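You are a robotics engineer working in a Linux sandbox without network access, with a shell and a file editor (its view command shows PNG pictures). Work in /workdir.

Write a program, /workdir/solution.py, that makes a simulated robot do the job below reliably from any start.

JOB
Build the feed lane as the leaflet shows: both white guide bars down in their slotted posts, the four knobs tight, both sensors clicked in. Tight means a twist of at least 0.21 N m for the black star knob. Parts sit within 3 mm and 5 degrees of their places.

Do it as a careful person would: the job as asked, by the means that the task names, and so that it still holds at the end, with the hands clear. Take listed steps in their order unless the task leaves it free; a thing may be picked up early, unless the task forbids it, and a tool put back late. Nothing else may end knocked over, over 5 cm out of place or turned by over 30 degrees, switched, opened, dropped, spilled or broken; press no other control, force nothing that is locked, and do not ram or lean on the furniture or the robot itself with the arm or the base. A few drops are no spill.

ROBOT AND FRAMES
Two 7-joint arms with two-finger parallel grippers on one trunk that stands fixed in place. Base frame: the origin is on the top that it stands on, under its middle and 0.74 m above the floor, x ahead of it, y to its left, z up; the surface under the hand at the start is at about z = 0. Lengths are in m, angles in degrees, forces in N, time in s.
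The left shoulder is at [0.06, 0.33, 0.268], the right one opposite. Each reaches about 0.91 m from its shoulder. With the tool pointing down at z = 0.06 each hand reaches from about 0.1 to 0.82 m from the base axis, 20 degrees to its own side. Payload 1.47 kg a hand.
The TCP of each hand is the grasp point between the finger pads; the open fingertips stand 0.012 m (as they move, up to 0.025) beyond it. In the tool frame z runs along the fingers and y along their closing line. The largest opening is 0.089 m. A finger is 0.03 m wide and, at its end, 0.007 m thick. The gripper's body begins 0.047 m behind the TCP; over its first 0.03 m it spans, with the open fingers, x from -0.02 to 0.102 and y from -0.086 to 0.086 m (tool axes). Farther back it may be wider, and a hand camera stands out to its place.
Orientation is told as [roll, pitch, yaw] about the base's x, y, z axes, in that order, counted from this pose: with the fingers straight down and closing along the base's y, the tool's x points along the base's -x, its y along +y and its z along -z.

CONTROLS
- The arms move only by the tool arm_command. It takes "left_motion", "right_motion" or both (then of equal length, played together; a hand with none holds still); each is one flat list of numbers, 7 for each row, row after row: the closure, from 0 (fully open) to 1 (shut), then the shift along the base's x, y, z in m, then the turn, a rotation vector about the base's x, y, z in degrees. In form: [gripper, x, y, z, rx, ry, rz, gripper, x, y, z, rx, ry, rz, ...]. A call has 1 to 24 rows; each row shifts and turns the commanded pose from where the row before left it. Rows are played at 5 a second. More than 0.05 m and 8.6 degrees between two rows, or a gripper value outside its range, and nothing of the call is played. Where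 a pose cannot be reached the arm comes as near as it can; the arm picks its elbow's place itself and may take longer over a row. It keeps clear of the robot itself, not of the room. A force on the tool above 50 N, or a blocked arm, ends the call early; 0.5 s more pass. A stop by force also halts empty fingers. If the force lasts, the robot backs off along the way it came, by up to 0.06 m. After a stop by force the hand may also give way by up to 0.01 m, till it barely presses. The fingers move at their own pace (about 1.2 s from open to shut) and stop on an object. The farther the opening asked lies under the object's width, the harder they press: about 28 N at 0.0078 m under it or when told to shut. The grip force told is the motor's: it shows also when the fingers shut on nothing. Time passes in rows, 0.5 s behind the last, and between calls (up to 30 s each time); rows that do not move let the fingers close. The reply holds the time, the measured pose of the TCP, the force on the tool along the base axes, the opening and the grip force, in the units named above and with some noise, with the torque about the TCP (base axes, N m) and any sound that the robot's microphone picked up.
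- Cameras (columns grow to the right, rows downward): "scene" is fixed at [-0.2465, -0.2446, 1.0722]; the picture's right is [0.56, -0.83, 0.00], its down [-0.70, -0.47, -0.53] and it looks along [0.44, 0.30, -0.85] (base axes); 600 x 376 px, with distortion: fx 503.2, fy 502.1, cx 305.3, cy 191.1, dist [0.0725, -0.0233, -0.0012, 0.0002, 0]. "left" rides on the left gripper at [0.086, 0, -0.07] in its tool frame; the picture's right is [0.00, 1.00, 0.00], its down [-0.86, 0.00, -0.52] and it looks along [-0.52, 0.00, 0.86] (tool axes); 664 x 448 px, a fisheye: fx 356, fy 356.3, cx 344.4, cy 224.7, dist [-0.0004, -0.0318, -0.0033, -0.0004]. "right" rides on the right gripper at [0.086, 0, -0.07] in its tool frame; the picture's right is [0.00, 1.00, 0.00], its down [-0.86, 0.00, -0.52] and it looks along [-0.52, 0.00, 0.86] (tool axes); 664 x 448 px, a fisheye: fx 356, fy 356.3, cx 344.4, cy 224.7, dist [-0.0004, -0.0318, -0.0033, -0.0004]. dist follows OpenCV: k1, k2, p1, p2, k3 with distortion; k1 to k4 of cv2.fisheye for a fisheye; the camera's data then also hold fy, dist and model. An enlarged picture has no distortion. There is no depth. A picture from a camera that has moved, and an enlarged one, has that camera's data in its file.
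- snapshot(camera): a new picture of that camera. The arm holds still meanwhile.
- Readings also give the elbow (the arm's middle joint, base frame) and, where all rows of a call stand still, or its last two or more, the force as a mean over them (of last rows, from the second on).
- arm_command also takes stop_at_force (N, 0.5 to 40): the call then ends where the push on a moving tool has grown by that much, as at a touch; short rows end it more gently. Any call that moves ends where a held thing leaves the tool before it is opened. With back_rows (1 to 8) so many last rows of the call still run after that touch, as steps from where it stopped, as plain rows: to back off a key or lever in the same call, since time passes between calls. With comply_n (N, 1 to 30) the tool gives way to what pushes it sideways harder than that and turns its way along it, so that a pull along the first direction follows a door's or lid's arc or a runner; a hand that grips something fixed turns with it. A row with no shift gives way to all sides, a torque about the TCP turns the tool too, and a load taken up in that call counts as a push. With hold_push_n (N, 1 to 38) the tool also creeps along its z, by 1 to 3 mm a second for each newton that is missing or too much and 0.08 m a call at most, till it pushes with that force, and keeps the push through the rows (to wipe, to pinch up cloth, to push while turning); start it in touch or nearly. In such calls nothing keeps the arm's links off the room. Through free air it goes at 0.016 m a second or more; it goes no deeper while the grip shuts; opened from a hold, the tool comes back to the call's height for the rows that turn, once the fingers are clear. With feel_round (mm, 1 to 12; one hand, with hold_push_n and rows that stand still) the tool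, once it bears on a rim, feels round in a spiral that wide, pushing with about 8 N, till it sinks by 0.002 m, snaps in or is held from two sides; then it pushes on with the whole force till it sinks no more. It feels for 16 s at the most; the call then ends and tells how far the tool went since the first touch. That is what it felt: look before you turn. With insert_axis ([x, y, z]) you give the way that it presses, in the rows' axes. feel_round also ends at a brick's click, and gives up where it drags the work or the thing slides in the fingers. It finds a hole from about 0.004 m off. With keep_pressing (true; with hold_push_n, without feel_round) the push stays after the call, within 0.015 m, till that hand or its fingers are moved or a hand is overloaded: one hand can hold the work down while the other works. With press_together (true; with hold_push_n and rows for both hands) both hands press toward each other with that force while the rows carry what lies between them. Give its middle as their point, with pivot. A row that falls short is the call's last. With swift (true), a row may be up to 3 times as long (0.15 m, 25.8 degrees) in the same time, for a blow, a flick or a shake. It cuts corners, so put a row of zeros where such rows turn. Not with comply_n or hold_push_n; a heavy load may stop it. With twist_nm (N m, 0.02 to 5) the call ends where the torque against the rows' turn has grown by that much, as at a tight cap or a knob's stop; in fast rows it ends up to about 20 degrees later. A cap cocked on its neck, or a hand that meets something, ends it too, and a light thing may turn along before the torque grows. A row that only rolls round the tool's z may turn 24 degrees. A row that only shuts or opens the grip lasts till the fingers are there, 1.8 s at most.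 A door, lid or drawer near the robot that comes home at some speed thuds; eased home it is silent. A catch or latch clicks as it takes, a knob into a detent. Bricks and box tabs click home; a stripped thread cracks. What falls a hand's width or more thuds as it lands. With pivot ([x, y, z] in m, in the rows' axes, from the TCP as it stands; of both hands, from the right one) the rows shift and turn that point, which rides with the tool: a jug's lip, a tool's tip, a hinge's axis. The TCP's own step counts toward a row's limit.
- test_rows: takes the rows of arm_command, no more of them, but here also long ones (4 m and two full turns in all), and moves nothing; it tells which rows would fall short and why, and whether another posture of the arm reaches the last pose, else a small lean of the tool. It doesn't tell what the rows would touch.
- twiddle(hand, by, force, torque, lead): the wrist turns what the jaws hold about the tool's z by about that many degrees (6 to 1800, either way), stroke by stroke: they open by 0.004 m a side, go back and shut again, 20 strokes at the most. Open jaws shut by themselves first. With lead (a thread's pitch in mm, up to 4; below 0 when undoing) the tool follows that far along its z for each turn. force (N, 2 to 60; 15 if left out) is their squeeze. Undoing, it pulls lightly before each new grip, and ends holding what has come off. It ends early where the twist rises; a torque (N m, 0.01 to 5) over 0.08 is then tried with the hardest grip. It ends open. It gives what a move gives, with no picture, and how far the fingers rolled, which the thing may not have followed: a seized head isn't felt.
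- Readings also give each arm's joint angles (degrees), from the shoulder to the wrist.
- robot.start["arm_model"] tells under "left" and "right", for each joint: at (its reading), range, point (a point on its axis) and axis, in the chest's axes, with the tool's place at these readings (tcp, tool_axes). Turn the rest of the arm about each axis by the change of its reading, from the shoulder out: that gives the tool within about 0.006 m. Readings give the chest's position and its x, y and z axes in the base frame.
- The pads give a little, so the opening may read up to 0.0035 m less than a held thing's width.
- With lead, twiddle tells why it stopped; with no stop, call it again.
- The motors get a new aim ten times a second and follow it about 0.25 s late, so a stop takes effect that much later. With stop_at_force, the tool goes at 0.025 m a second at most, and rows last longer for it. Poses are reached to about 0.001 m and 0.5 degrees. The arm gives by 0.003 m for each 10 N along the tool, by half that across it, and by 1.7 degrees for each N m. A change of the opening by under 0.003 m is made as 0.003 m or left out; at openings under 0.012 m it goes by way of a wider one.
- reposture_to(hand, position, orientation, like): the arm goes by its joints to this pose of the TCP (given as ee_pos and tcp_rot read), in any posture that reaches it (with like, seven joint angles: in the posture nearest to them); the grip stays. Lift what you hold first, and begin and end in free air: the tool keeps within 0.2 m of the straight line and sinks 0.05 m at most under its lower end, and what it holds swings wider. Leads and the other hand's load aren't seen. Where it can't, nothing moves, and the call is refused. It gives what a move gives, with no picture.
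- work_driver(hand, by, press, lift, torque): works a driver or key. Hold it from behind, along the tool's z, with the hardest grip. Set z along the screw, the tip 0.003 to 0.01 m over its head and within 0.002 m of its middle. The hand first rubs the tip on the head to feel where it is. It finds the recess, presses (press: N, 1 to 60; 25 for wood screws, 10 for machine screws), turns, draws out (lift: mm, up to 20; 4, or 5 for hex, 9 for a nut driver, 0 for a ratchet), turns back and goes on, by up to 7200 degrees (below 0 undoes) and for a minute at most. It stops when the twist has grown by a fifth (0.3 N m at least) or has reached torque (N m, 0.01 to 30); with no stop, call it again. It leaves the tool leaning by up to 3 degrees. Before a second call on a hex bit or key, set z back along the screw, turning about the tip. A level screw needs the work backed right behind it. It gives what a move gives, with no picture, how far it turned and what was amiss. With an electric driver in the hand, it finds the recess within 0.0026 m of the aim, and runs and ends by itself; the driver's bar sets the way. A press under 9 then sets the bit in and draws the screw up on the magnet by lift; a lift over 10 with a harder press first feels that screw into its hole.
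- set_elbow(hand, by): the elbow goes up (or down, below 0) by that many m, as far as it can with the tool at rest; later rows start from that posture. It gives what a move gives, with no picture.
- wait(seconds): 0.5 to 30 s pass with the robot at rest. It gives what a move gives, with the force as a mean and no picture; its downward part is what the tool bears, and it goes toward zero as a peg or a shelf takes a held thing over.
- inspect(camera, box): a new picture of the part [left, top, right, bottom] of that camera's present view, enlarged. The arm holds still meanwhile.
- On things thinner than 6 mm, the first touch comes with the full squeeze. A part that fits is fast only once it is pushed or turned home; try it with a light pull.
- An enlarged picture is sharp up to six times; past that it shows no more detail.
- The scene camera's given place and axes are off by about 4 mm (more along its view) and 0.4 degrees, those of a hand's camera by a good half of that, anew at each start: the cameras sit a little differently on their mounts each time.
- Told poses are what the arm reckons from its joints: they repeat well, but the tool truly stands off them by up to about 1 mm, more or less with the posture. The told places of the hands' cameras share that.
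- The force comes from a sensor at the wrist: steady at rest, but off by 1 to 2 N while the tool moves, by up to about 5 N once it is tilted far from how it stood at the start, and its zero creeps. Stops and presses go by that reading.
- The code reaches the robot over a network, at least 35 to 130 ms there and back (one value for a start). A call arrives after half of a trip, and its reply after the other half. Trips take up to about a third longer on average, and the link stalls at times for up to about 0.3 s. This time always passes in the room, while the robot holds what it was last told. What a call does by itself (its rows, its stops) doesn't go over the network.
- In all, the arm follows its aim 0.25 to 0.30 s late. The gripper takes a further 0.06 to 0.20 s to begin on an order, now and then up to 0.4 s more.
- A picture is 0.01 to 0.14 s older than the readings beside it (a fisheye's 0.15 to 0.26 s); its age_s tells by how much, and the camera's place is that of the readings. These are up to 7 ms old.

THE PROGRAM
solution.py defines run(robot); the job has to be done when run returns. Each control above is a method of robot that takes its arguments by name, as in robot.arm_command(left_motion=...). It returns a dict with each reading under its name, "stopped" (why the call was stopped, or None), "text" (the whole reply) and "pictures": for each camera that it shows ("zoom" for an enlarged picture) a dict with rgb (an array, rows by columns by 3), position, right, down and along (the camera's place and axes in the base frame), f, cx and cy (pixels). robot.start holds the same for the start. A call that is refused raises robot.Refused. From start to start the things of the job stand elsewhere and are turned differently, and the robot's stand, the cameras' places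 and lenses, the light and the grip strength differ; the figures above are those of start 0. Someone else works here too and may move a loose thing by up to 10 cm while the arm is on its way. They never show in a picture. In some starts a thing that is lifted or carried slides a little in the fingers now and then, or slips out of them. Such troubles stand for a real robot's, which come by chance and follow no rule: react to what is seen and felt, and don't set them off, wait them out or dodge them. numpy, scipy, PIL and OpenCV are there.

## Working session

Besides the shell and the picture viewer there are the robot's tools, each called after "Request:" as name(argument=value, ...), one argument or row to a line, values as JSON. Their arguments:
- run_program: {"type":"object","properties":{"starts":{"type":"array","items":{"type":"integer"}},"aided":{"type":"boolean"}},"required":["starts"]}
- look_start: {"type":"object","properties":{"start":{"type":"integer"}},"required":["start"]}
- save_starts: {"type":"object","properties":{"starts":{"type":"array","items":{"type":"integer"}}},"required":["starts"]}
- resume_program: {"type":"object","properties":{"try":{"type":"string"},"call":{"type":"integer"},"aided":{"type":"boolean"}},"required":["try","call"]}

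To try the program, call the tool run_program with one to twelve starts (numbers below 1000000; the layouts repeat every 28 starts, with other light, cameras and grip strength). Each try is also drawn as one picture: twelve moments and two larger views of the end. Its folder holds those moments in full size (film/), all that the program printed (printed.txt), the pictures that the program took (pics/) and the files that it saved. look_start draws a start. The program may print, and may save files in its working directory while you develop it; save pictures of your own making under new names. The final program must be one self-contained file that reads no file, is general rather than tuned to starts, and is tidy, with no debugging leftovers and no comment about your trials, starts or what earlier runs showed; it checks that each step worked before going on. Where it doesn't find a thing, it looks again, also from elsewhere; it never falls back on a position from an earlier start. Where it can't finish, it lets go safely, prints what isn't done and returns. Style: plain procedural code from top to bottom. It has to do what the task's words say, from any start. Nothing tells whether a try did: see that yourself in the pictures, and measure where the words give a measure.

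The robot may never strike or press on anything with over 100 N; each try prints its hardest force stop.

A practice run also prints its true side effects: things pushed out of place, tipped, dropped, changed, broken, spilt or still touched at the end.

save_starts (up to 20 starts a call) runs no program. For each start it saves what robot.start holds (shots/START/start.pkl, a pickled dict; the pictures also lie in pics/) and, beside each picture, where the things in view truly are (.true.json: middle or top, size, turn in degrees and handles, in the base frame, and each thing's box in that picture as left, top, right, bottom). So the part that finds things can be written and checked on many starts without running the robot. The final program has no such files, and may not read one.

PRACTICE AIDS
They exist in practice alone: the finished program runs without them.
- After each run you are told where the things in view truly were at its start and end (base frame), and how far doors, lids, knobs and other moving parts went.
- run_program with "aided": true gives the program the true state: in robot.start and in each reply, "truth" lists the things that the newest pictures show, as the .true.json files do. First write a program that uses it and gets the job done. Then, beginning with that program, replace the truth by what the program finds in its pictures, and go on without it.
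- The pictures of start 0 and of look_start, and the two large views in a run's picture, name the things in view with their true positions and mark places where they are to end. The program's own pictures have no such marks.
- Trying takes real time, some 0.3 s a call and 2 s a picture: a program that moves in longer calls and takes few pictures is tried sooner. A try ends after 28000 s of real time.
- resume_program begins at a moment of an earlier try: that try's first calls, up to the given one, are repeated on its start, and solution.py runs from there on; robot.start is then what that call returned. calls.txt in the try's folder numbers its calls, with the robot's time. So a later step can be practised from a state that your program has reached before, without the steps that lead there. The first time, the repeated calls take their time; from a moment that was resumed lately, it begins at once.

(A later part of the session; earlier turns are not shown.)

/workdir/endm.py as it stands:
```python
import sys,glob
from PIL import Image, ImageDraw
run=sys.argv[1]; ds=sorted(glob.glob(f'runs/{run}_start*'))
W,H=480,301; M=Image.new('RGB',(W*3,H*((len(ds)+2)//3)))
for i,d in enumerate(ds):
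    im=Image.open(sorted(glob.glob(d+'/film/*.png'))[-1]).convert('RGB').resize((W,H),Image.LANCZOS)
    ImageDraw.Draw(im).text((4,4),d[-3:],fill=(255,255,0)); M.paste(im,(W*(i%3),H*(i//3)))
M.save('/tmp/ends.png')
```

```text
657 s: The post is on its seat.
657 s: The left hand takes the post at [0.153 0.576 0.053].
731 s: The post is on its seat.
731 s: The right hand takes the bar at [ 0.35  -0.105  0.049].
784 s: The bar is on its seat.
784 s: The left hand takes the bar at [0.317 0.426 0.049].
825 s: The bar is on its seat.
825 s: The right hand takes the bridge at [ 0.31  -0.219  0.006].
864 s: The bridge is on its seat.
864 s: The left hand takes the bridge at [0.575 0.471 0.006].
906 s: The bridge is on its seat.
906 s: The right hand takes the knob at [ 0.508 -0.246  0.012].
941 s: The knob is on its seat.
1112 s: The left hand takes the knob at [ 0.188 -0.194  0.012].
1158 s: The knob is on its seat.
1332 s: The left hand takes the knob at [0.263 0.606 0.012].
1369 s: The knob is on its seat.
1541 s: The left hand takes the knob at [0.047 0.422 0.012].
1594 s: The left hand takes the knob at [0.445 0.106 0.012].
1632 s: The knob is on its seat.
1915 s: The left hand takes the sensor at [ 0.556 -0.161  0.013].
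1971 s: The sensor is on its seat.
1981 s: The left hand takes the sensor at [ 0.163 -0.042  0.013].
2031 s: The left hand takes the sensor at [0.445 0.106 0.013].
2068 s: The sensor is on its seat.
The feed lane is built.

start 187: the program ran to its end; ended at 2085 s after 943 calls; force stops 0; side effects: none; picture: runs/037_start187/film.png
truly, at the start (base frame, m): green slide strip middle [0.384, 0.177, 0.008], turned -88.0 degrees; white guide bar middle [0.298, 0.389, 0.05], turned 4.0 degrees; blue bridge middle [0.486, 0.454, 0.006], turned -88.0 degrees; green slide strip middle [0.44, 0.223, 0.008], turned -83.0 degrees; white guide bar middle [0.321, -0.104, 0.05], turned 4.0 degrees; blue bridge middle [0.418, -0.175, 0.006], turned -95.0 degrees; slotted post middle [0.374, 0.582, 0.052], turned 10.0 degrees; slotted post middle [0.247, 0.453, 0.052], turned -149.0 degrees; slotted post middle [0.352, -0.257, 0.052], turned 166.0 degrees; slotted post middle [0.578, -0.13, 0.052], turned 63.0 degrees; red stop block middle [0.499, 0.541, 0.028], turned 105.0 degrees; orange sensor middle [0.445, 0.065, 0.013], turned 11.0 degrees; orange sensor middle [0.406, -0.335, 0.013], turned 165.0 degrees; black star knob middle [0.277, 0.636, 0.012], turned -133.0 degrees; black star knob middle [0.157, 0.612, 0.012], turned -146.0 degrees; black star knob middle [0.2, -0.321, 0.012], turned 0.0 degrees
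truly, at the end (base frame, m): green slide strip middle [0.305, 0.149, 0.019], turned -90.0 degrees; white guide bar middle [0.233, 0.151, 0.066], turned 90.0 degrees; blue bridge middle [0.285, 0.316, 0.122], turned -90.0 degrees; green slide strip middle [0.265, 0.149, 0.019], turned -90.0 degrees; white guide bar middle [0.337, 0.15, 0.066], turned 90.0 degrees; blue bridge middle [0.284, -0.016, 0.122], turned -90.0 degrees; slotted post middle [0.233, 0.309, 0.063], turned 90.0 degrees; slotted post middle [0.337, 0.309, 0.063], turned 90.0 degrees; slotted post middle [0.337, -0.009, 0.063], turned -89.0 degrees; slotted post middle [0.233, -0.009, 0.063], turned -90.0 degrees; red stop block middle [0.286, -0.015, 0.039], turned 90.0 degrees; orange sensor middle [0.285, 0.316, 0.131], turned -100.0 degrees; orange sensor middle [0.284, -0.016, 0.131], turned 90.0 degrees; black star knob middle [0.233, 0.316, 0.14], turned -153.0 degrees; black star knob middle [0.337, 0.316, 0.14], turned -177.0 degrees; black star knob middle [0.337, -0.016, 0.14], turned -24.0 degrees
112 s: The left hand takes the strip at [0.44  0.221 0.008].
148 s: The strip is on its seat.
148 s: The left hand takes the sensor at [0.445 0.064 0.013].
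209 s: The left hand takes the bar at [0.298 0.388 0.049].
268 s: The left hand pushes the strip at [0.384 0.176 0.008].
325 s: The left hand takes the strip at [0.386 0.254 0.008].
370 s: The left hand takes the strip at [0.445 0.15  0.008].
408 s: The strip is on its seat.
408 s: The left hand takes the block at [0.499 0.539 0.027].
453 s: The block is on its seat.
453 s: The right hand takes the post at [ 0.352 -0.258  0.052].
537 s: The post is on its seat.
537 s: The right hand takes the post at [ 0.578 -0.131  0.052].
584 s: The post is on its seat.
584 s: The left hand takes the post at [0.247 0.452 0.053].
632 s: The post is on its seat.
632 s: The left hand takes the post at [0.374 0.579 0.053].
710 s: The post is on its seat.
710 s: The left hand takes the bar at [ 0.318 -0.105  0.049].
758 s: The bar is on its seat.
758 s: The right hand takes the bar at [0.145 0.06  0.049].
804 s: The bar is on its seat.
804 s: The right hand takes the bridge at [ 0.417 -0.176  0.006].
855 s: The bridge is on its seat.
855 s: The left hand takes the bridge at [0.486 0.451 0.006].
869 s: Trouble: the fingers met something on the way to the bridge.
886 s: The left hand takes the bridge at [0.549 0.478 0.006].
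925 s: The bridge is on its seat.
925 s: The left hand takes the knob at [ 0.198 -0.322  0.012].
971 s: The knob is on its seat.
1145 s: The left hand takes the knob at [0.156 0.611 0.012].
1178 s: The knob is on its seat.
1358 s: The left hand takes the knob at [0.277 0.634 0.012].
1397 s: The knob is on its seat.
1673 s: The left hand takes the knob at [ 0.142 -0.238  0.012].
1719 s: The right hand takes the knob at [ 0.34  -0.135  0.012].
1762 s: The knob is on its seat.
1928 s: The left hand takes the sensor at [ 0.406 -0.335  0.013].
1969 s: The sensor is on its seat.
1979 s: The right hand takes the sensor at [ 0.25  -0.21   0.013].
2041 s: The sensor is on its seat.
The feed lane is built.

start 189: the program ran to its end; ended at 1975 s after 945 calls; force stops 0; side effects: none; picture: runs/037_start189/film.png
truly, at the start (base frame, m): green slide strip middle [0.403, 0.223, 0.008], turned -89.0 degrees; white guide bar middle [0.321, 0.398, 0.05], turned 1.0 degrees; blue bridge middle [0.326, 0.593, 0.006], turned -120.0 degrees; green slide strip middle [0.471, 0.233, 0.008], turned -93.0 degrees; white guide bar middle [0.36, -0.096, 0.05], turned -2.0 degrees; blue bridge middle [0.473, -0.283, 0.006], turned -164.0 degrees; slotted post middle [0.074, 0.212, 0.052], turned 115.0 degrees; slotted post middle [0.374, 0.477, 0.052], turned -155.0 degrees; slotted post middle [0.051, -0.103, 0.052], turned 69.0 degrees; slotted post middle [0.241, -0.339, 0.052], turned -53.0 degrees; red stop block middle [0.535, 0.526, 0.028], turned -170.0 degrees; orange sensor middle [0.147, -0.157, 0.013], turned 165.0 degrees; orange sensor middle [0.323, -0.182, 0.013], turned 172.0 degrees; black star knob middle [0.535, 0.607, 0.012], turned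 1.0 degrees; black star knob middle [0.497, 0.459, 0.012], turned -116.0 degrees; black star knob middle [0.145, 0.095, 0.012], turned 147.0 degrees
truly, at the end (base frame, m): green slide strip middle [0.306, 0.15, 0.019], turned -90.0 degrees; white guide bar middle [0.336, 0.151, 0.066], turned 90.0 degrees; blue bridge middle [0.285, 0.316, 0.122], turned -90.0 degrees; green slide strip middle [0.265, 0.15, 0.019], turned -90.0 degrees; white guide bar middle [0.232, 0.15, 0.066], turned -90.0 degrees; blue bridge middle [0.285, -0.015, 0.122], turned -90.0 degrees; slotted post middle [0.337, 0.31, 0.063], turned 89.0 degrees; slotted post middle [0.232, 0.309, 0.063], turned 90.0 degrees; slotted post middle [0.233, -0.009, 0.063], turned -90.0 degrees; slotted post middle [0.337, -0.009, 0.063], turned -90.0 degrees; red stop block middle [0.285, -0.014, 0.039], turned -90.0 degrees; orange sensor middle [0.285, 0.316, 0.131], turned -91.0 degrees; orange sensor middle [0.285, -0.015, 0.131], turned 90.0 degrees; black star knob middle [0.233, 0.316, 0.14], turned -16.0 degrees; black star knob middle [0.337, 0.316, 0.14], turned -148.0 degrees; black star knob middle [0.233, -0.016, 0.14], turned 126.0 degrees
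200 s: The left hand takes the strip at [0.403 0.222 0.008].
242 s: The strip is on its seat.
242 s: The left hand takes the strip at [0.471 0.232 0.008].
277 s: The strip is on its seat.
277 s: The left hand takes the block at [0.535 0.525 0.027].
314 s: The block is on its seat.
314 s: The right hand takes the post at [ 0.242 -0.339  0.052].
394 s: The post is on its seat.
394 s: The left hand takes the post at [ 0.051 -0.102  0.052].
452 s: The post is on its seat.
452 s: The right hand takes the post at [0.074 0.211 0.053].
534 s: The post is on its seat.
534 s: The left hand takes the post at [0.374 0.476 0.053].
619 s: The post is on its seat.
619 s: The left hand takes the bar at [ 0.342 -0.095  0.049].
682 s: Trouble: the bar does not go in.
724 s: The left hand takes the bar at [0.321 0.399 0.049].
768 s: The bar is on its seat.
768 s: The left hand takes the bar at [0.175 0.6   0.049].
809 s: The bar is on its seat.
809 s: The right hand takes the bridge at [ 0.473 -0.284  0.006].
860 s: The bridge is on its seat.
860 s: The left hand takes the bridge at [0.326 0.593 0.006].
900 s: The bridge is on its seat.
900 s: The left hand takes the knob at [ 0.257 -0.204  0.012].
939 s: The knob is on its seat.
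1123 s: The right hand takes the knob at [0.145 0.096 0.012].
1160 s: The knob is on its seat.
1325 s: The left hand takes the knob at [0.497 0.459 0.012].
1358 s: The knob is on its seat.
1537 s: The left hand takes the knob at [0.535 0.607 0.012].
1576 s: The knob is on its seat.
1847 s: The left hand takes the sensor at [ 0.323 -0.181  0.013].
1903 s: The sensor is on its seat.
1913 s: The left hand takes the sensor at [ 0.146 -0.157  0.013].
1951 s: The sensor is on its seat.
The feed lane is built.

start 190: the program ran to its end; ended at 2055 s after 949 calls; force stops 0; side effects: none; picture: runs/037_start190/film.png
truly, at the start (base frame, m): green slide strip middle [0.398, 0.195, 0.008], turned -82.0 degrees; white guide bar middle [0.381, 0.409, 0.05], turned 0.0 degrees; blue bridge middle [0.622, 0.472, 0.006], turned 126.0 degrees; green slide strip middle [0.47, 0.184, 0.008], turned 80.0 degrees; white guide bar middle [0.42, -0.107, 0.05], turned 2.0 degrees; blue bridge middle [0.138, -0.199, 0.006], turned 136.0 degrees; slotted post middle [0.3, 0.588, 0.052], turned -145.0 degrees; slotted post middle [0.093, 0.21, 0.052], turned -171.0 degrees; slotted post middle [0.378, -0.291, 0.052], turned 90.0 degrees; slotted post middle [0.072, -0.096, 0.052], turned 175.0 degrees; red stop block middle [0.461, 0.348, 0.028], turned -175.0 degrees; orange sensor middle [0.274, -0.249, 0.013], turned 162.0 degrees; orange sensor middle [0.575, -0.29, 0.013], turned 48.0 degrees; black star knob middle [0.174, 0.527, 0.012], turned 45.0 degrees; black star knob middle [0.406, 0.357, 0.012], turned -159.0 degrees; black star knob middle [0.426, 0.022, 0.012], turned 96.0 degrees
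truly, at the end (base frame, m): green slide strip middle [0.305, 0.149, 0.019], turned -90.0 degrees; white guide bar middle [0.234, 0.148, 0.066], turned 90.0 degrees; blue bridge middle [0.286, 0.316, 0.122], turned 90.0 degrees; green slide strip middle [0.265, 0.15, 0.019], turned 90.0 degrees; white guide bar middle [0.337, 0.151, 0.066], turned 90.0 degrees; blue bridge middle [0.286, -0.017, 0.122], turned 90.0 degrees; slotted post middle [0.337, 0.309, 0.063], turned 90.0 degrees; slotted post middle [0.233, 0.309, 0.063], turned 91.0 degrees; slotted post middle [0.233, -0.009, 0.063], turned -90.0 degrees; slotted post middle [0.337, -0.009, 0.063], turned -89.0 degrees; red stop block middle [0.285, -0.015, 0.039], turned -90.0 degrees; orange sensor middle [0.286, 0.316, 0.131], turned -88.0 degrees; orange sensor middle [0.286, -0.017, 0.131], turned 169.0 degrees; black star knob middle [0.337, 0.316, 0.14], turned 19.0 degrees; black star knob middle [0.233, 0.316, 0.14], turned -177.0 degrees; black star knob middle [0.337, -0.016, 0.14], turned 68.0 degrees
239 s: The left hand takes the strip at [0.47  0.182 0.008].
279 s: The strip is on its seat.
279 s: The left hand takes the strip at [0.398 0.193 0.008].
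315 s: The strip is on its seat.
315 s: The left hand takes the block at [0.462 0.346 0.027].
357 s: The block is on its seat.
357 s: The right hand takes the post at [ 0.377 -0.292  0.052].
432 s: The post is on its seat.
432 s: The left hand takes the post at [ 0.073 -0.096  0.053].
519 s: The post is on its seat.
519 s: The left hand takes the post at [0.3   0.586 0.053].
609 s: The post is on its seat.
609 s: The right hand takes the post at [0.093 0.208 0.052].
670 s: The left hand takes the post at [0.445 0.105 0.052].
731 s: The post is on its seat.
731 s: The left hand takes the bar at [0.382 0.408 0.049].
780 s: The bar is on its seat.
804 s: The right hand takes the bar at [ 0.419 -0.107  0.049].
855 s: The bar is on its seat.
855 s: The left hand takes the bridge at [ 0.139 -0.2    0.006].
904 s: The bridge is on its seat.
904 s: The left hand takes the bridge at [0.622 0.47  0.006].
942 s: The bridge is on its seat.
942 s: The left hand takes the knob at [ 0.201 -0.084  0.012].
977 s: The knob is on its seat.
1149 s: The left hand takes the knob at [0.426 0.02  0.012].
1182 s: The knob is on its seat.
1356 s: The left hand takes the knob at [0.406 0.354 0.012].
1392 s: The knob is on its seat.
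1671 s: The left hand takes the knob at [0.173 0.526 0.012].
1705 s: The knob is on its seat.
1870 s: The left hand takes the sensor at [ 0.275 -0.249  0.013].
1914 s: The sensor is on its seat.
1924 s: The right hand takes the sensor at [ 0.575 -0.29   0.013].
1977 s: The right hand takes the sensor at [ 0.295 -0.135  0.013].
2031 s: The sensor is on its seat.
The feed lane is built.

start 191: the program ran to its end; ended at 2205 s after 1572 calls; force stops 0; side effects: none; picture: runs/037_start191/film.png
truly, at the start (base frame, m): green slide strip middle [0.379, 0.176, 0.008], turned -91.0 degrees; white guide bar middle [0.315, 0.414, 0.05], turned -1.0 degrees; blue bridge middle [0.42, 0.506, 0.006], turned -69.0 degrees; green slide strip middle [0.443, 0.148, 0.008], turned -80.0 degrees; white guide bar middle [0.328, -0.101, 0.05], turned 0.0 degrees; blue bridge middle [0.608, -0.225, 0.006], turned -8.0 degrees; slotted post middle [0.172, 0.484, 0.052], turned -3.0 degrees; slotted post middle [0.303, 0.564, 0.052], turned 52.0 degrees; slotted post middle [0.11, 0.132, 0.052], turned -6.0 degrees; slotted post middle [0.394, -0.214, 0.052], turned -94.0 degrees; red stop block middle [0.432, 0.332, 0.028], turned 139.0 degrees; orange sensor middle [0.105, -0.189, 0.013], turned 72.0 degrees; orange sensor middle [0.476, -0.184, 0.013], turned -7.0 degrees; black star knob middle [0.085, 0.19, 0.012], turned 109.0 degrees; black star knob middle [0.413, 0.66, 0.012], turned 16.0 degrees; black star knob middle [0.485, -0.328, 0.012], turned -44.0 degrees
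truly, at the end (base frame, m): green slide strip middle [0.306, 0.15, 0.019], turned -90.0 degrees; white guide bar middle [0.317, 0.47, 0.021], turned -2.0 degrees; blue bridge middle [0.42, 0.506, 0.006], turned -69.0 degrees; green slide strip middle [0.265, 0.15, 0.019], turned -90.0 degrees; white guide bar middle [0.309, -0.241, 0.05], turned 0.0 degrees; blue bridge middle [0.608, -0.225, 0.006], turned -8.0 degrees; slotted post middle [0.189, 0.382, 0.03], turned 158.0 degrees; slotted post middle [0.233, 0.309, 0.063], turned 90.0 degrees; slotted post middle [0.337, -0.009, 0.063], turned -90.0 degrees; slotted post middle [0.233, -0.009, 0.063], turned -90.0 degrees; red stop block middle [0.285, -0.015, 0.039], turned 90.0 degrees; orange sensor middle [0.105, -0.189, 0.013], turned 72.0 degrees; orange sensor middle [0.476, -0.184, 0.013], turned -7.0 degrees; black star knob middle [0.085, 0.19, 0.012], turned 109.0 degrees; black star knob middle [0.413, 0.66, 0.012], turned 16.0 degrees; black star knob middle [0.485, -0.328, 0.012], turned -44.0 degrees
135 s: The left hand takes the strip at [0.445 0.147 0.008].
177 s: The strip is on its seat.
177 s: The left hand pushes the strip at [0.38  0.174 0.008].
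223 s: The left hand takes the strip at [0.381 0.253 0.008].
263 s: The left hand takes the strip at [0.445 0.151 0.008].
281 s: Trouble: stopped in row 8 (left hand): the held thing left the tool; the commanded pose is now the measured one.
298 s: The left hand takes the strip at [0.447 0.149 0.009].
340 s: The strip is on its seat.
340 s: The left hand takes the block at [0.433 0.332 0.027].
379 s: The block is on its seat.
379 s: The right hand takes the post at [ 0.395 -0.215  0.052].
434 s: The post is on its seat.
434 s: The right hand takes the post at [0.111 0.13  0.052].
481 s: The post is on its seat.
481 s: The left hand takes the post at [0.173 0.483 0.052].
510 s: Trouble: stopped (left hand): the held thing left the tool; the commanded pose is now the measured one.
573 s: The left hand takes the post at [0.304 0.563 0.052].
656 s: The post is on its seat.
1088 s: The left hand takes the post at [0.223 0.505 0.018].
1107 s: Trouble: the post is not where it was seen.
1144 s: The left hand takes the post at [0.221 0.504 0.017].
1168 s: Trouble: the post is not where it was seen.
1206 s: The left hand takes the post at [0.221 0.504 0.017].
1239 s: Trouble: the fingers met something on the way to the post.
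1265 s: The left hand takes the post at [0.192 0.471 0.028].
1282 s: Trouble: the post is not where it was seen.
1312 s: The left hand takes the post at [0.221 0.503 0.017].
1327 s: Trouble: the post is not where it was seen.
1364 s: The left hand takes the post at [0.189 0.474 0.03 ].
1385 s: Trouble: the post is not where it was seen.
1503 s: The left hand takes the post at [0.192 0.47  0.03 ].
1521 s: Trouble: the post is not where it was seen.
1535 s: The left hand takes the post at [0.223 0.505 0.018].
1549 s: Trouble: there is no room round the post.
1553 s: The left hand takes the post at [0.223 0.501 0.018].
1565 s: Trouble: the post is not where it was seen.
1832 s: The right hand takes the bar at [ 0.329 -0.102  0.049].
1875 s: Trouble: no post can be reached.
2199 s: Stopped: no further post is to be seen.
Not fitted: 1 of 4 posts, 2 of 2 bars, 2 of 2 bridges, 4 of 4 knobs, 2 of 2 sensors.

start 167: the program ran to its end; ended at 1921 s after 898 calls; force stops 0; side effects: none; picture: runs/037_start167/film.png
truly, at the start (base frame, m): green slide strip middle [0.392, 0.138, 0.008], turned -86.0 degrees; white guide bar middle [0.347, 0.39, 0.05], turned 3.0 degrees; blue bridge middle [0.393, 0.649, 0.006], turned 90.0 degrees; green slide strip middle [0.456, 0.133, 0.008], turned -81.0 degrees; white guide bar middle [0.353, -0.114, 0.05], turned 7.0 degrees; blue bridge middle [0.076, -0.142, 0.006], turned -146.0 degrees; slotted post middle [0.49, 0.535, 0.052], turned 49.0 degrees; slotted post middle [0.085, 0.17, 0.052], turned 56.0 degrees; slotted post middle [0.264, -0.292, 0.052], turned 82.0 degrees; slotted post middle [0.487, -0.321, 0.052], turned 102.0 degrees; red stop block middle [0.161, 0.517, 0.028], turned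 -122.0 degrees; orange sensor middle [0.161, 0.19, 0.013], turned -158.0 degrees; orange sensor middle [0.557, -0.137, 0.013], turned 94.0 degrees; black star knob middle [0.407, 0.481, 0.012], turned -29.0 degrees; black star knob middle [0.14, 0.42, 0.012], turned 114.0 degrees; black star knob middle [0.481, -0.25, 0.012], turned -176.0 degrees
truly, at the end (base frame, m): green slide strip middle [0.265, 0.15, 0.019], turned -90.0 degrees; white guide bar middle [0.233, 0.148, 0.066], turned 90.0 degrees; blue bridge middle [0.285, 0.316, 0.122], turned 90.0 degrees; green slide strip middle [0.305, 0.15, 0.019], turned -90.0 degrees; white guide bar middle [0.337, 0.149, 0.066], turned 90.0 degrees; blue bridge middle [0.286, -0.016, 0.122], turned -90.0 degrees; slotted post middle [0.233, 0.309, 0.063], turned 90.0 degrees; slotted post middle [0.337, 0.309, 0.063], turned 90.0 degrees; slotted post middle [0.233, -0.01, 0.063], turned -90.0 degrees; slotted post middle [0.337, -0.009, 0.063], turned -90.0 degrees; red stop block middle [0.285, -0.015, 0.039], turned -90.0 degrees; orange sensor middle [0.285, 0.316, 0.131], turned -90.0 degrees; orange sensor middle [0.286, -0.016, 0.131], turned -34.0 degrees; black star knob middle [0.233, 0.316, 0.14], turned -37.0 degrees; black star knob middle [0.337, 0.316, 0.14], turned 90.0 degrees; black star knob middle [0.337, -0.016, 0.14], turned 153.0 degrees
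126 s: The left hand takes the strip at [0.456 0.131 0.008].
162 s: The strip is on its seat.
162 s: The left hand takes the strip at [0.391 0.136 0.008].
197 s: The strip is on its seat.
197 s: The left hand takes the block at [0.16  0.517 0.027].
240 s: The block is on its seat.
240 s: The right hand takes the post at [ 0.486 -0.321  0.052].
302 s: The post is on its seat.
302 s: The right hand takes the post at [ 0.263 -0.292  0.053].
352 s: The post is on its seat.
352 s: The left hand takes the post at [0.086 0.169 0.052].
442 s: The post is on its seat.
442 s: The left hand takes the post at [0.491 0.534 0.052].
498 s: The post is on its seat.
498 s: The left hand takes the bar at [ 0.352 -0.114  0.049].
546 s: The bar is on its seat.
546 s: The left hand takes the bar at [0.348 0.39  0.049].
565 s: Trouble: stopped in row 5 (left hand): the held thing left the tool; the commanded pose is now the measured one.
580 s: The left hand takes the bar at [0.346 0.39  0.049].
625 s: The bar is on its seat.
625 s: The left hand takes the bridge at [ 0.075 -0.142  0.006].
668 s: The bridge is on its seat.
668 s: The left hand takes the bridge at [0.394 0.648 0.006].
706 s: The bridge is on its seat.
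706 s: The right hand takes the knob at [ 0.482 -0.249  0.012].
772 s: The knob is on its seat.
940 s: The right hand takes the knob at [ 0.417 -0.188  0.012].
960 s: Trouble: stopped in row 10 (right hand): the held thing left the tool; the commanded pose is now the measured one.
968 s: The right hand takes the knob at [ 0.417 -0.187  0.013].
1019 s: The knob is on its seat.
1188 s: The left hand takes the knob at [0.407 0.481 0.012].
1211 s: Trouble: the fingers did not close on the knob as expected.
1224 s: The left hand takes the knob at [0.375 0.568 0.012].
1260 s: The knob is on its seat.
1526 s: The left hand takes the knob at [0.141 0.42  0.012].
1565 s: The left hand takes the knob at [0.445 0.105 0.012].
1595 s: The knob is on its seat.
1755 s: The right hand takes the sensor at [0.161 0.19  0.013].
1798 s: The sensor is on its seat.
1818 s: The right hand takes the sensor at [ 0.556 -0.136  0.013].
1840 s: Trouble: stopped in row 11 (right hand): the held thing left the tool; the commanded pose is now the measured one.
1846 s: The right hand takes the sensor at [ 0.563 -0.229  0.013].
1904 s: The sensor is on its seat.
The feed lane is built.

start 165: the program ran to its end; ended at 2130 s after 989 calls; force stops 0; side effects: none; picture: runs/037_start165/film.png
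truly, at the start (base frame, m): green slide strip middle [0.353, -0.199, 0.008], turned -83.0 degrees; white guide bar middle [0.217, 0.059, 0.05], turned 9.0 degrees; blue bridge middle [0.417, 0.18, 0.006], turned 53.0 degrees; green slide strip middle [0.417, -0.221, 0.008], turned -97.0 degrees; white guide bar middle [0.327, -0.455, 0.05], turned -4.0 degrees; blue bridge middle [0.461, -0.652, 0.006], turned 163.0 degrees; slotted post middle [0.024, 0.104, 0.052], turned -45.0 degrees; slotted post middle [0.111, 0.148, 0.052], turned 87.0 degrees; slotted post middle [0.116, -0.241, 0.052], turned -85.0 degrees; slotted post middle [0.075, -0.484, 0.052], turned -180.0 degrees; red stop block middle [0.128, -0.107, 0.028], turned 147.0 degrees; orange sensor middle [0.204, -0.545, 0.013], turned 88.0 degrees; orange sensor middle [0.313, -0.528, 0.013], turned -75.0 degrees; black star knob middle [0.254, 0.161, 0.012], turned 99.0 degrees; black star knob middle [0.333, -0.009, 0.012], turned -69.0 degrees; black star knob middle [0.252, -0.558, 0.012], turned -93.0 degrees
truly, at the end (base frame, m): green slide strip middle [0.255, -0.2, 0.019], turned 90.0 degrees; white guide bar middle [0.288, -0.199, 0.066], turned 90.0 degrees; blue bridge middle [0.236, -0.034, 0.122], turned 90.0 degrees; green slide strip middle [0.215, -0.2, 0.019], turned -90.0 degrees; white guide bar middle [0.184, -0.201, 0.066], turned 90.0 degrees; blue bridge middle [0.235, -0.366, 0.122], turned 91.0 degrees; slotted post middle [0.183, -0.041, 0.063], turned 91.0 degrees; slotted post middle [0.288, -0.041, 0.063], turned 90.0 degrees; slotted post middle [0.288, -0.358, 0.063], turned -90.0 degrees; slotted post middle [0.183, -0.359, 0.063], turned -91.0 degrees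; red stop block middle [0.235, -0.365, 0.039], turned -90.0 degrees; orange sensor middle [0.235, -0.366, 0.131], turned -101.0 degrees; orange sensor middle [0.236, -0.034, 0.131], turned 102.0 degrees; black star knob middle [0.287, -0.034, 0.14], turned 63.0 degrees; black star knob middle [0.183, -0.034, 0.14], turned -96.0 degrees; black star knob middle [0.287, -0.366, 0.14], turned -121.0 degrees
156 s: The left hand takes the strip at [ 0.417 -0.222  0.008].
198 s: The strip is on its seat.
198 s: The right hand takes the strip at [ 0.353 -0.199  0.008].
253 s: Trouble: the strip does not sit right.
258 s: The left hand takes the strip at [ 0.256 -0.199  0.021].
274 s: Trouble: there is no room round the strip.
278 s: The left hand takes the strip at [ 0.255 -0.198  0.019].
286 s: Trouble: there is no room round the strip.
289 s: The left hand takes the strip at [ 0.256 -0.202  0.016].
329 s: The right hand takes the strip at [ 0.385 -0.08   0.008].
380 s: The strip is on its seat.
380 s: The left hand takes the block at [ 0.127 -0.107  0.027].
429 s: The block is on its seat.
429 s: The right hand takes the post at [ 0.075 -0.485  0.052].
561 s: The post is on its seat.
561 s: The right hand takes the post at [ 0.117 -0.241  0.052].
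613 s: The post is on its seat.
613 s: The right hand takes the post at [0.022 0.104 0.052].
687 s: The post is on its seat.
687 s: The right hand takes the post at [0.11  0.148 0.052].
759 s: The post is on its seat.
759 s: The right hand takes the bar at [ 0.326 -0.455  0.049].
810 s: The bar is on its seat.
810 s: The right hand takes the bar at [0.214 0.059 0.049].
855 s: The bar is on its seat.
855 s: The right hand takes the bridge at [ 0.461 -0.653  0.006].
907 s: The bridge is on its seat.
907 s: The left hand takes the bridge at [0.417 0.18  0.006].
963 s: The bridge is on its seat.
963 s: The right hand takes the knob at [ 0.244 -0.733  0.012].
1010 s: The knob is on its seat.
1282 s: The right hand takes the knob at [ 0.252 -0.558  0.012].
1314 s: The knob is on its seat.
1485 s: The right hand takes the knob at [0.253 0.16  0.012].
1527 s: The knob is on its seat.
1692 s: The left hand takes the knob at [ 0.333 -0.008  0.012].
1731 s: The left hand takes the knob at [0.385 0.055 0.012].
1766 s: The knob is on its seat.
1936 s: The right hand takes the sensor at [ 0.314 -0.529  0.013].
1992 s: The sensor is on its seat.
2001 s: The right hand takes the sensor at [ 0.204 -0.545  0.013].
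2047 s: The right hand takes the sensor at [ 0.385 -0.125  0.013].
2068 s: Trouble: stopped in row 7 (right hand): the held thing left the tool; the commanded pose is now the measured one.
2077 s: The right hand takes the sensor at [ 0.386 -0.128  0.013].
2113 s: The sensor is on its seat.
The feed lane is built.

start 166: the program ran to its end; ended at 1854 s after 797 calls; force stops 0; side effects: none; picture: runs/037_start166/film.png
truly, at the start (base frame, m): green slide strip middle [0.406, 0.047, 0.008], turned -92.0 degrees; white guide bar middle [0.344, 0.297, 0.05], turned -4.0 degrees; blue bridge middle [0.357, 0.484, 0.006], turned -149.0 degrees; green slide strip middle [0.457, 0.025, 0.008], turned -88.0 degrees; white guide bar middle [0.349, -0.188, 0.05], turned -3.0 degrees; blue bridge middle [0.542, -0.305, 0.006], turned 11.0 degrees; slotted post middle [0.097, 0.198, 0.052], turned 30.0 degrees; slotted post middle [0.337, 0.362, 0.052], turned 93.0 degrees; slotted post middle [0.081, -0.203, 0.052], turned 96.0 degrees; slotted post middle [0.218, -0.475, 0.052], turned -65.0 degrees; red stop block middle [0.442, 0.21, 0.028], turned -56.0 degrees; orange sensor middle [0.096, -0.135, 0.013], turned 161.0 degrees; orange sensor middle [0.181, -0.016, 0.013], turned -75.0 degrees; black star knob middle [0.468, 0.37, 0.012], turned 176.0 degrees; black star knob middle [0.59, 0.418, 0.012], turned 22.0 degrees; black star knob middle [0.43, -0.259, 0.012], turned 149.0 degrees
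truly, at the end (base frame, m): green slide strip middle [0.305, 0.05, 0.019], turned -90.0 degrees; white guide bar middle [0.338, 0.049, 0.066], turned -90.0 degrees; blue bridge middle [0.285, 0.215, 0.122], turned -90.0 degrees; green slide strip middle [0.266, 0.05, 0.019], turned -90.0 degrees; white guide bar middle [0.234, 0.05, 0.066], turned -90.0 degrees; blue bridge middle [0.286, -0.115, 0.122], turned 90.0 degrees; slotted post middle [0.233, 0.209, 0.063], turned 91.0 degrees; slotted post middle [0.337, 0.209, 0.063], turned 91.0 degrees; slotted post middle [0.337, -0.109, 0.063], turned -91.0 degrees; slotted post middle [0.233, -0.109, 0.063], turned -91.0 degrees; red stop block middle [0.284, -0.115, 0.039], turned -90.0 degrees; orange sensor middle [0.286, -0.115, 0.131], turned -168.0 degrees; orange sensor middle [0.285, 0.215, 0.131], turned -99.0 degrees; black star knob middle [0.233, 0.216, 0.14], turned 156.0 degrees; black star knob middle [0.337, 0.216, 0.14], turned -10.0 degrees; black star knob middle [0.337, -0.116, 0.14], turned 132.0 degrees
139 s: The right hand takes the strip at [0.457 0.025 0.008].
148 s: Trouble: the strip is not where it was seen.
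170 s: The left hand takes the strip at [0.479 0.046 0.007].
213 s: The strip is on its seat.
213 s: The left hand takes the strip at [0.406 0.046 0.008].
256 s: The strip is on its seat.
256 s: The left hand takes the block at [0.442 0.209 0.027].
303 s: The block is on its seat.
303 s: The right hand takes the post at [ 0.218 -0.476  0.052].
390 s: The post is on its seat.
390 s: The right hand takes the post at [ 0.081 -0.202  0.052].
464 s: The post is on its seat.
464 s: The left hand takes the post at [0.097 0.198 0.052].
527 s: The post is on its seat.
527 s: The left hand takes the post at [0.338 0.361 0.052].
575 s: The post is on its seat.
575 s: The right hand takes the bar at [ 0.349 -0.188  0.049].
633 s: The bar is on its seat.
633 s: The left hand takes the bar at [0.345 0.296 0.049].
674 s: The bar is on its seat.
674 s: The right hand takes the bridge at [ 0.542 -0.305  0.006].
713 s: The bridge is on its seat.
713 s: The left hand takes the bridge at [0.357 0.482 0.006].
754 s: The bridge is on its seat.
754 s: The left hand takes the knob at [ 0.248 -0.262  0.012].
794 s: The knob is on its seat.
961 s: The right hand takes the knob at [ 0.431 -0.26   0.012].
994 s: The knob is on its seat.
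1171 s: The left hand takes the knob at [0.468 0.369 0.012].
1212 s: The knob is on its seat.
1397 s: The left hand takes the knob at [0.59  0.416 0.012].
1434 s: The knob is on its seat.
1609 s: The left hand takes the sensor at [ 0.096 -0.135  0.013].
1674 s: The left hand takes the sensor at [ 0.445 -0.04   0.013].
1720 s: The sensor is on its seat.
1731 s: The left hand takes the sensor at [ 0.182 -0.017  0.013].
1780 s: The left hand takes the sensor at [0.445 0.155 0.013].
1825 s: The sensor is on its seat.
The feed lane is built.

start 169: the program ran to its end; ended at 2531 s after 1317 calls; force stops 0; side effects: none; picture: runs/037_start169/film.png
truly, at the start (base frame, m): green slide strip middle [0.4, -0.147, 0.008], turned -96.0 degrees; white guide bar middle [0.369, 0.126, 0.05], turned 8.0 degrees; blue bridge middle [0.387, 0.205, 0.006], turned 83.0 degrees; green slide strip middle [0.478, -0.057, 0.008], turned -97.0 degrees; white guide bar middle [0.426, -0.392, 0.05], turned 0.0 degrees; blue bridge middle [0.513, -0.476, 0.006], turned 121.0 degrees; slotted post middle [0.124, 0.228, 0.052], turned -6.0 degrees; slotted post middle [0.486, 0.338, 0.052], turned 127.0 degrees; slotted post middle [0.029, -0.448, 0.052], turned -156.0 degrees; slotted post middle [0.296, -0.507, 0.052], turned -23.0 degrees; red stop block middle [0.436, 0.276, 0.028], turned -83.0 degrees; orange sensor middle [0.276, -0.591, 0.013], turned 108.0 degrees; orange sensor middle [0.47, -0.308, 0.032], turned 87.0 degrees; black star knob middle [0.096, -0.032, 0.012], turned -161.0 degrees; black star knob middle [0.194, 0.207, 0.012], turned -68.0 degrees; black star knob middle [0.175, -0.461, 0.012], turned 167.0 degrees
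truly, at the end (base frame, m): green slide strip middle [0.305, -0.149, 0.019], turned -90.0 degrees; white guide bar middle [0.233, -0.149, 0.066], turned 90.0 degrees; blue bridge middle [0.286, 0.016, 0.122], turned 90.0 degrees; green slide strip middle [0.265, -0.149, 0.019], turned 90.0 degrees; white guide bar middle [0.337, -0.15, 0.066], turned -90.0 degrees; blue bridge middle [0.285, -0.316, 0.122], turned 89.0 degrees; slotted post middle [0.337, 0.009, 0.063], turned 90.0 degrees; slotted post middle [0.233, 0.009, 0.063], turned 90.0 degrees; slotted post middle [0.233, -0.308, 0.063], turned -90.0 degrees; slotted post middle [0.337, -0.309, 0.063], turned -90.0 degrees; red stop block middle [0.285, -0.315, 0.039], turned 90.0 degrees; orange sensor middle [0.286, 0.016, 0.131], turned 100.0 degrees; orange sensor middle [0.285, -0.316, 0.131], turned 97.0 degrees; black star knob middle [0.233, -0.316, 0.14], turned 126.0 degrees; black star knob middle [0.233, 0.016, 0.14], turned -100.0 degrees; black star knob middle [0.337, 0.016, 0.14], turned 37.0 degrees
t hand): the held thing left the tool; the commanded pose is now the measured one.
659 s: The left hand takes the post at [0.483 0.337 0.053].
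698 s: Trouble: the post is not on its seat.
717 s: The left hand takes the post at [0.233 0.008 0.068].
766 s: The post is on its seat.
766 s: The right hand takes the bar at [ 0.425 -0.393  0.049].
814 s: The bar is on its seat.
814 s: The left hand takes the bar at [0.367 0.125 0.049].
858 s: The bar is on its seat.
858 s: The right hand takes the bridge at [ 0.512 -0.477  0.006].
913 s: The bridge is on its seat.
913 s: The left hand takes the bridge at [0.387 0.204 0.006].
946 s: The bridge is on its seat.
946 s: The right hand takes the knob at [ 0.386 -0.585  0.012].
977 s: The knob is on its seat.
1148 s: The right hand takes the knob at [ 0.174 -0.462  0.012].
1204 s: The right hand takes the knob at [ 0.445 -0.105  0.012].
1225 s: Trouble: stopped in row 7 (right hand): the held thing left the tool; the commanded pose is now the measured one.
1234 s: The right hand takes the knob at [0.192 0.207 0.012].
1271 s: The knob is on its seat.
1430 s: The right hand takes the knob at [ 0.477 -0.045  0.014].
1478 s: The right hand takes the knob at [ 0.445 -0.104  0.014].
1507 s: Trouble: stopped (right hand): the held thing left the tool; the commanded pose is now the measured one.
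1523 s: The left hand takes the knob at [ 0.096 -0.033  0.012].
1580 s: The right hand takes the knob at [ 0.445 -0.105  0.012].
1624 s: The knob is on its seat.
1897 s: The left hand takes the knob at [0.295 0.158 0.014].
1950 s: The left hand takes the knob at [0.43  0.105 0.012].
1982 s: The knob is on its seat.
2159 s: The right hand takes the sensor at [ 0.276 -0.592  0.013].
2213 s: The right hand takes the sensor at [ 0.455 -0.307  0.013].
2218 s: Trouble: the sensor is not where it was seen.
2223 s: The right hand takes the sensor at [ 0.47  -0.309  0.032].
2350 s: Trouble: the sensor does not go in.
2371 s: The right hand takes the sensor at [ 0.445 -0.21   0.027].
2380 s: Trouble: the sensor is not where it was seen.
2385 s: The right hand takes the sensor at [ 0.454 -0.216  0.027].
2422 s: The sensor is on its seat.
2430 s: The right hand takes the sensor at [ 0.445 -0.105  0.013].
2450 s: Trouble: stopped in row 8 (right hand): the held thing left the tool; the commanded pose is now the measured one.
2460 s: The right hand takes the sensor at [ 0.462 -0.137  0.013].
2515 s: The sensor is on its seat.
The feed lane is built.

start 199: the program ran to its end; ended at 1910 s after 857 calls; force stops 0; side effects: none; picture: runs/037_start199/film.png
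truly, at the start (base frame, m): green slide strip middle [0.348, 0.19, 0.008], turned -97.0 degrees; white guide bar middle [0.226, 0.421, 0.05], turned -1.0 degrees; blue bridge middle [0.464, 0.499, 0.006], turned -110.0 degrees; green slide strip middle [0.409, 0.279, 0.008], turned -86.0 degrees; white guide bar middle [0.396, -0.052, 0.05], turned 1.0 degrees; blue bridge middle [0.42, -0.119, 0.006], turned -78.0 degrees; slotted post middle [0.077, 0.161, 0.052], turned -78.0 degrees; slotted post middle [0.279, 0.502, 0.052], turned -123.0 degrees; slotted post middle [0.206, -0.141, 0.052], turned 55.0 degrees; slotted post middle [0.079, -0.115, 0.052], turned 96.0 degrees; red stop block middle [0.131, 0.551, 0.028], turned 153.0 degrees; orange sensor middle [0.417, 0.068, 0.013], turned -12.0 degrees; orange sensor middle [0.332, -0.285, 0.013], turned 136.0 degrees; black star knob middle [0.26, 0.563, 0.012], turned 93.0 degrees; black star knob middle [0.212, 0.704, 0.012], turned -167.0 degrees; black star knob middle [0.204, -0.227, 0.012], turned -121.0 degrees
truly, at the end (base frame, m): green slide strip middle [0.215, 0.2, 0.019], turned 90.0 degrees; white guide bar middle [0.286, 0.202, 0.066], turned -90.0 degrees; blue bridge middle [0.235, 0.366, 0.122], turned 91.0 degrees; green slide strip middle [0.255, 0.2, 0.019], turned -90.0 degrees; white guide bar middle [0.183, 0.2, 0.066], turned -90.0 degrees; blue bridge middle [0.235, 0.035, 0.122], turned -90.0 degrees; slotted post middle [0.183, 0.359, 0.063], turned 90.0 degrees; slotted post middle [0.287, 0.36, 0.063], turned 90.0 degrees; slotted post middle [0.183, 0.041, 0.063], turned -89.0 degrees; slotted post middle [0.287, 0.042, 0.063], turned -90.0 degrees; red stop block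 middle [0.235, 0.035, 0.039], turned 90.0 degrees; orange sensor middle [0.235, 0.366, 0.131], turned -99.0 degrees; orange sensor middle [0.235, 0.035, 0.131], turned -88.0 degrees; black star knob middle [0.183, 0.366, 0.14], turned 73.0 degrees; black star knob middle [0.287, 0.366, 0.14], turned 168.0 degrees; black star knob middle [0.183, 0.034, 0.14], turned -147.0 degrees
147 s: The right hand takes the strip at [0.348 0.189 0.008].
173 s: Trouble: stopped in row 7 (right hand): the held thing left the tool; the commanded pose is now the measured one.
193 s: The left hand takes the strip at [0.347 0.189 0.008].
243 s: The strip is on its seat.
243 s: The left hand takes the strip at [0.409 0.277 0.008].
278 s: The strip is on its seat.
278 s: The left hand takes the block at [0.132 0.55  0.027].
318 s: The block is on its seat.
318 s: The left hand takes the post at [ 0.205 -0.142  0.052].
401 s: The post is on its seat.
401 s: The left hand takes the post at [ 0.078 -0.116  0.052].
485 s: The post is on its seat.
485 s: The left hand takes the post at [0.077 0.159 0.052].
557 s: The post is on its seat.
557 s: The left hand takes the post at [0.279 0.501 0.052].
601 s: The post is on its seat.
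601 s: The right hand takes the bar at [ 0.394 -0.053  0.049].
662 s: The bar is on its seat.
662 s: The left hand takes the bar at [0.228 0.42  0.049].
711 s: The bar is on its seat.
711 s: The right hand takes the bridge at [ 0.42  -0.121  0.006].
748 s: The bridge is on its seat.
748 s: The left hand takes the bridge at [0.464 0.497 0.006].
788 s: The bridge is on its seat.
788 s: The left hand takes the knob at [ 0.203 -0.227  0.012].
837 s: The knob is on its seat.
1000 s: The right hand takes the knob at [ 0.289 -0.147  0.012].
1053 s: The knob is on its seat.
1215 s: The left hand takes the knob at [0.26  0.563 0.012].
1257 s: The knob is on its seat.
1535 s: The left hand takes the knob at [0.213 0.703 0.012].
1573 s: The knob is on its seat.
1755 s: The left hand takes the sensor at [ 0.332 -0.284  0.013].
1802 s: The sensor is on its seat.
1813 s: The left hand takes the sensor at [0.417 0.068 0.013].
1855 s: The left hand takes the sensor at [0.385 0.125 0.013].
1891 s: The sensor is on its seat.
The feed lane is built.
```

```bash
cd /workdir; cmp solution.py bak/final_37.py && echo same; wc solution.py; ls runs | tail -14; python3 endm.py 037; grep -n -i -E "start [0-9]|trial|debug|earlier run" solution.py | head
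```

```text
same
  2338  15061 116032 solution.py
035_start164
036_start163
037_start165
037_start166
037_start167
037_start169
037_start171
037_start184
037_start187
037_start189
037_start190
037_start191
037_start196
037_start199
```

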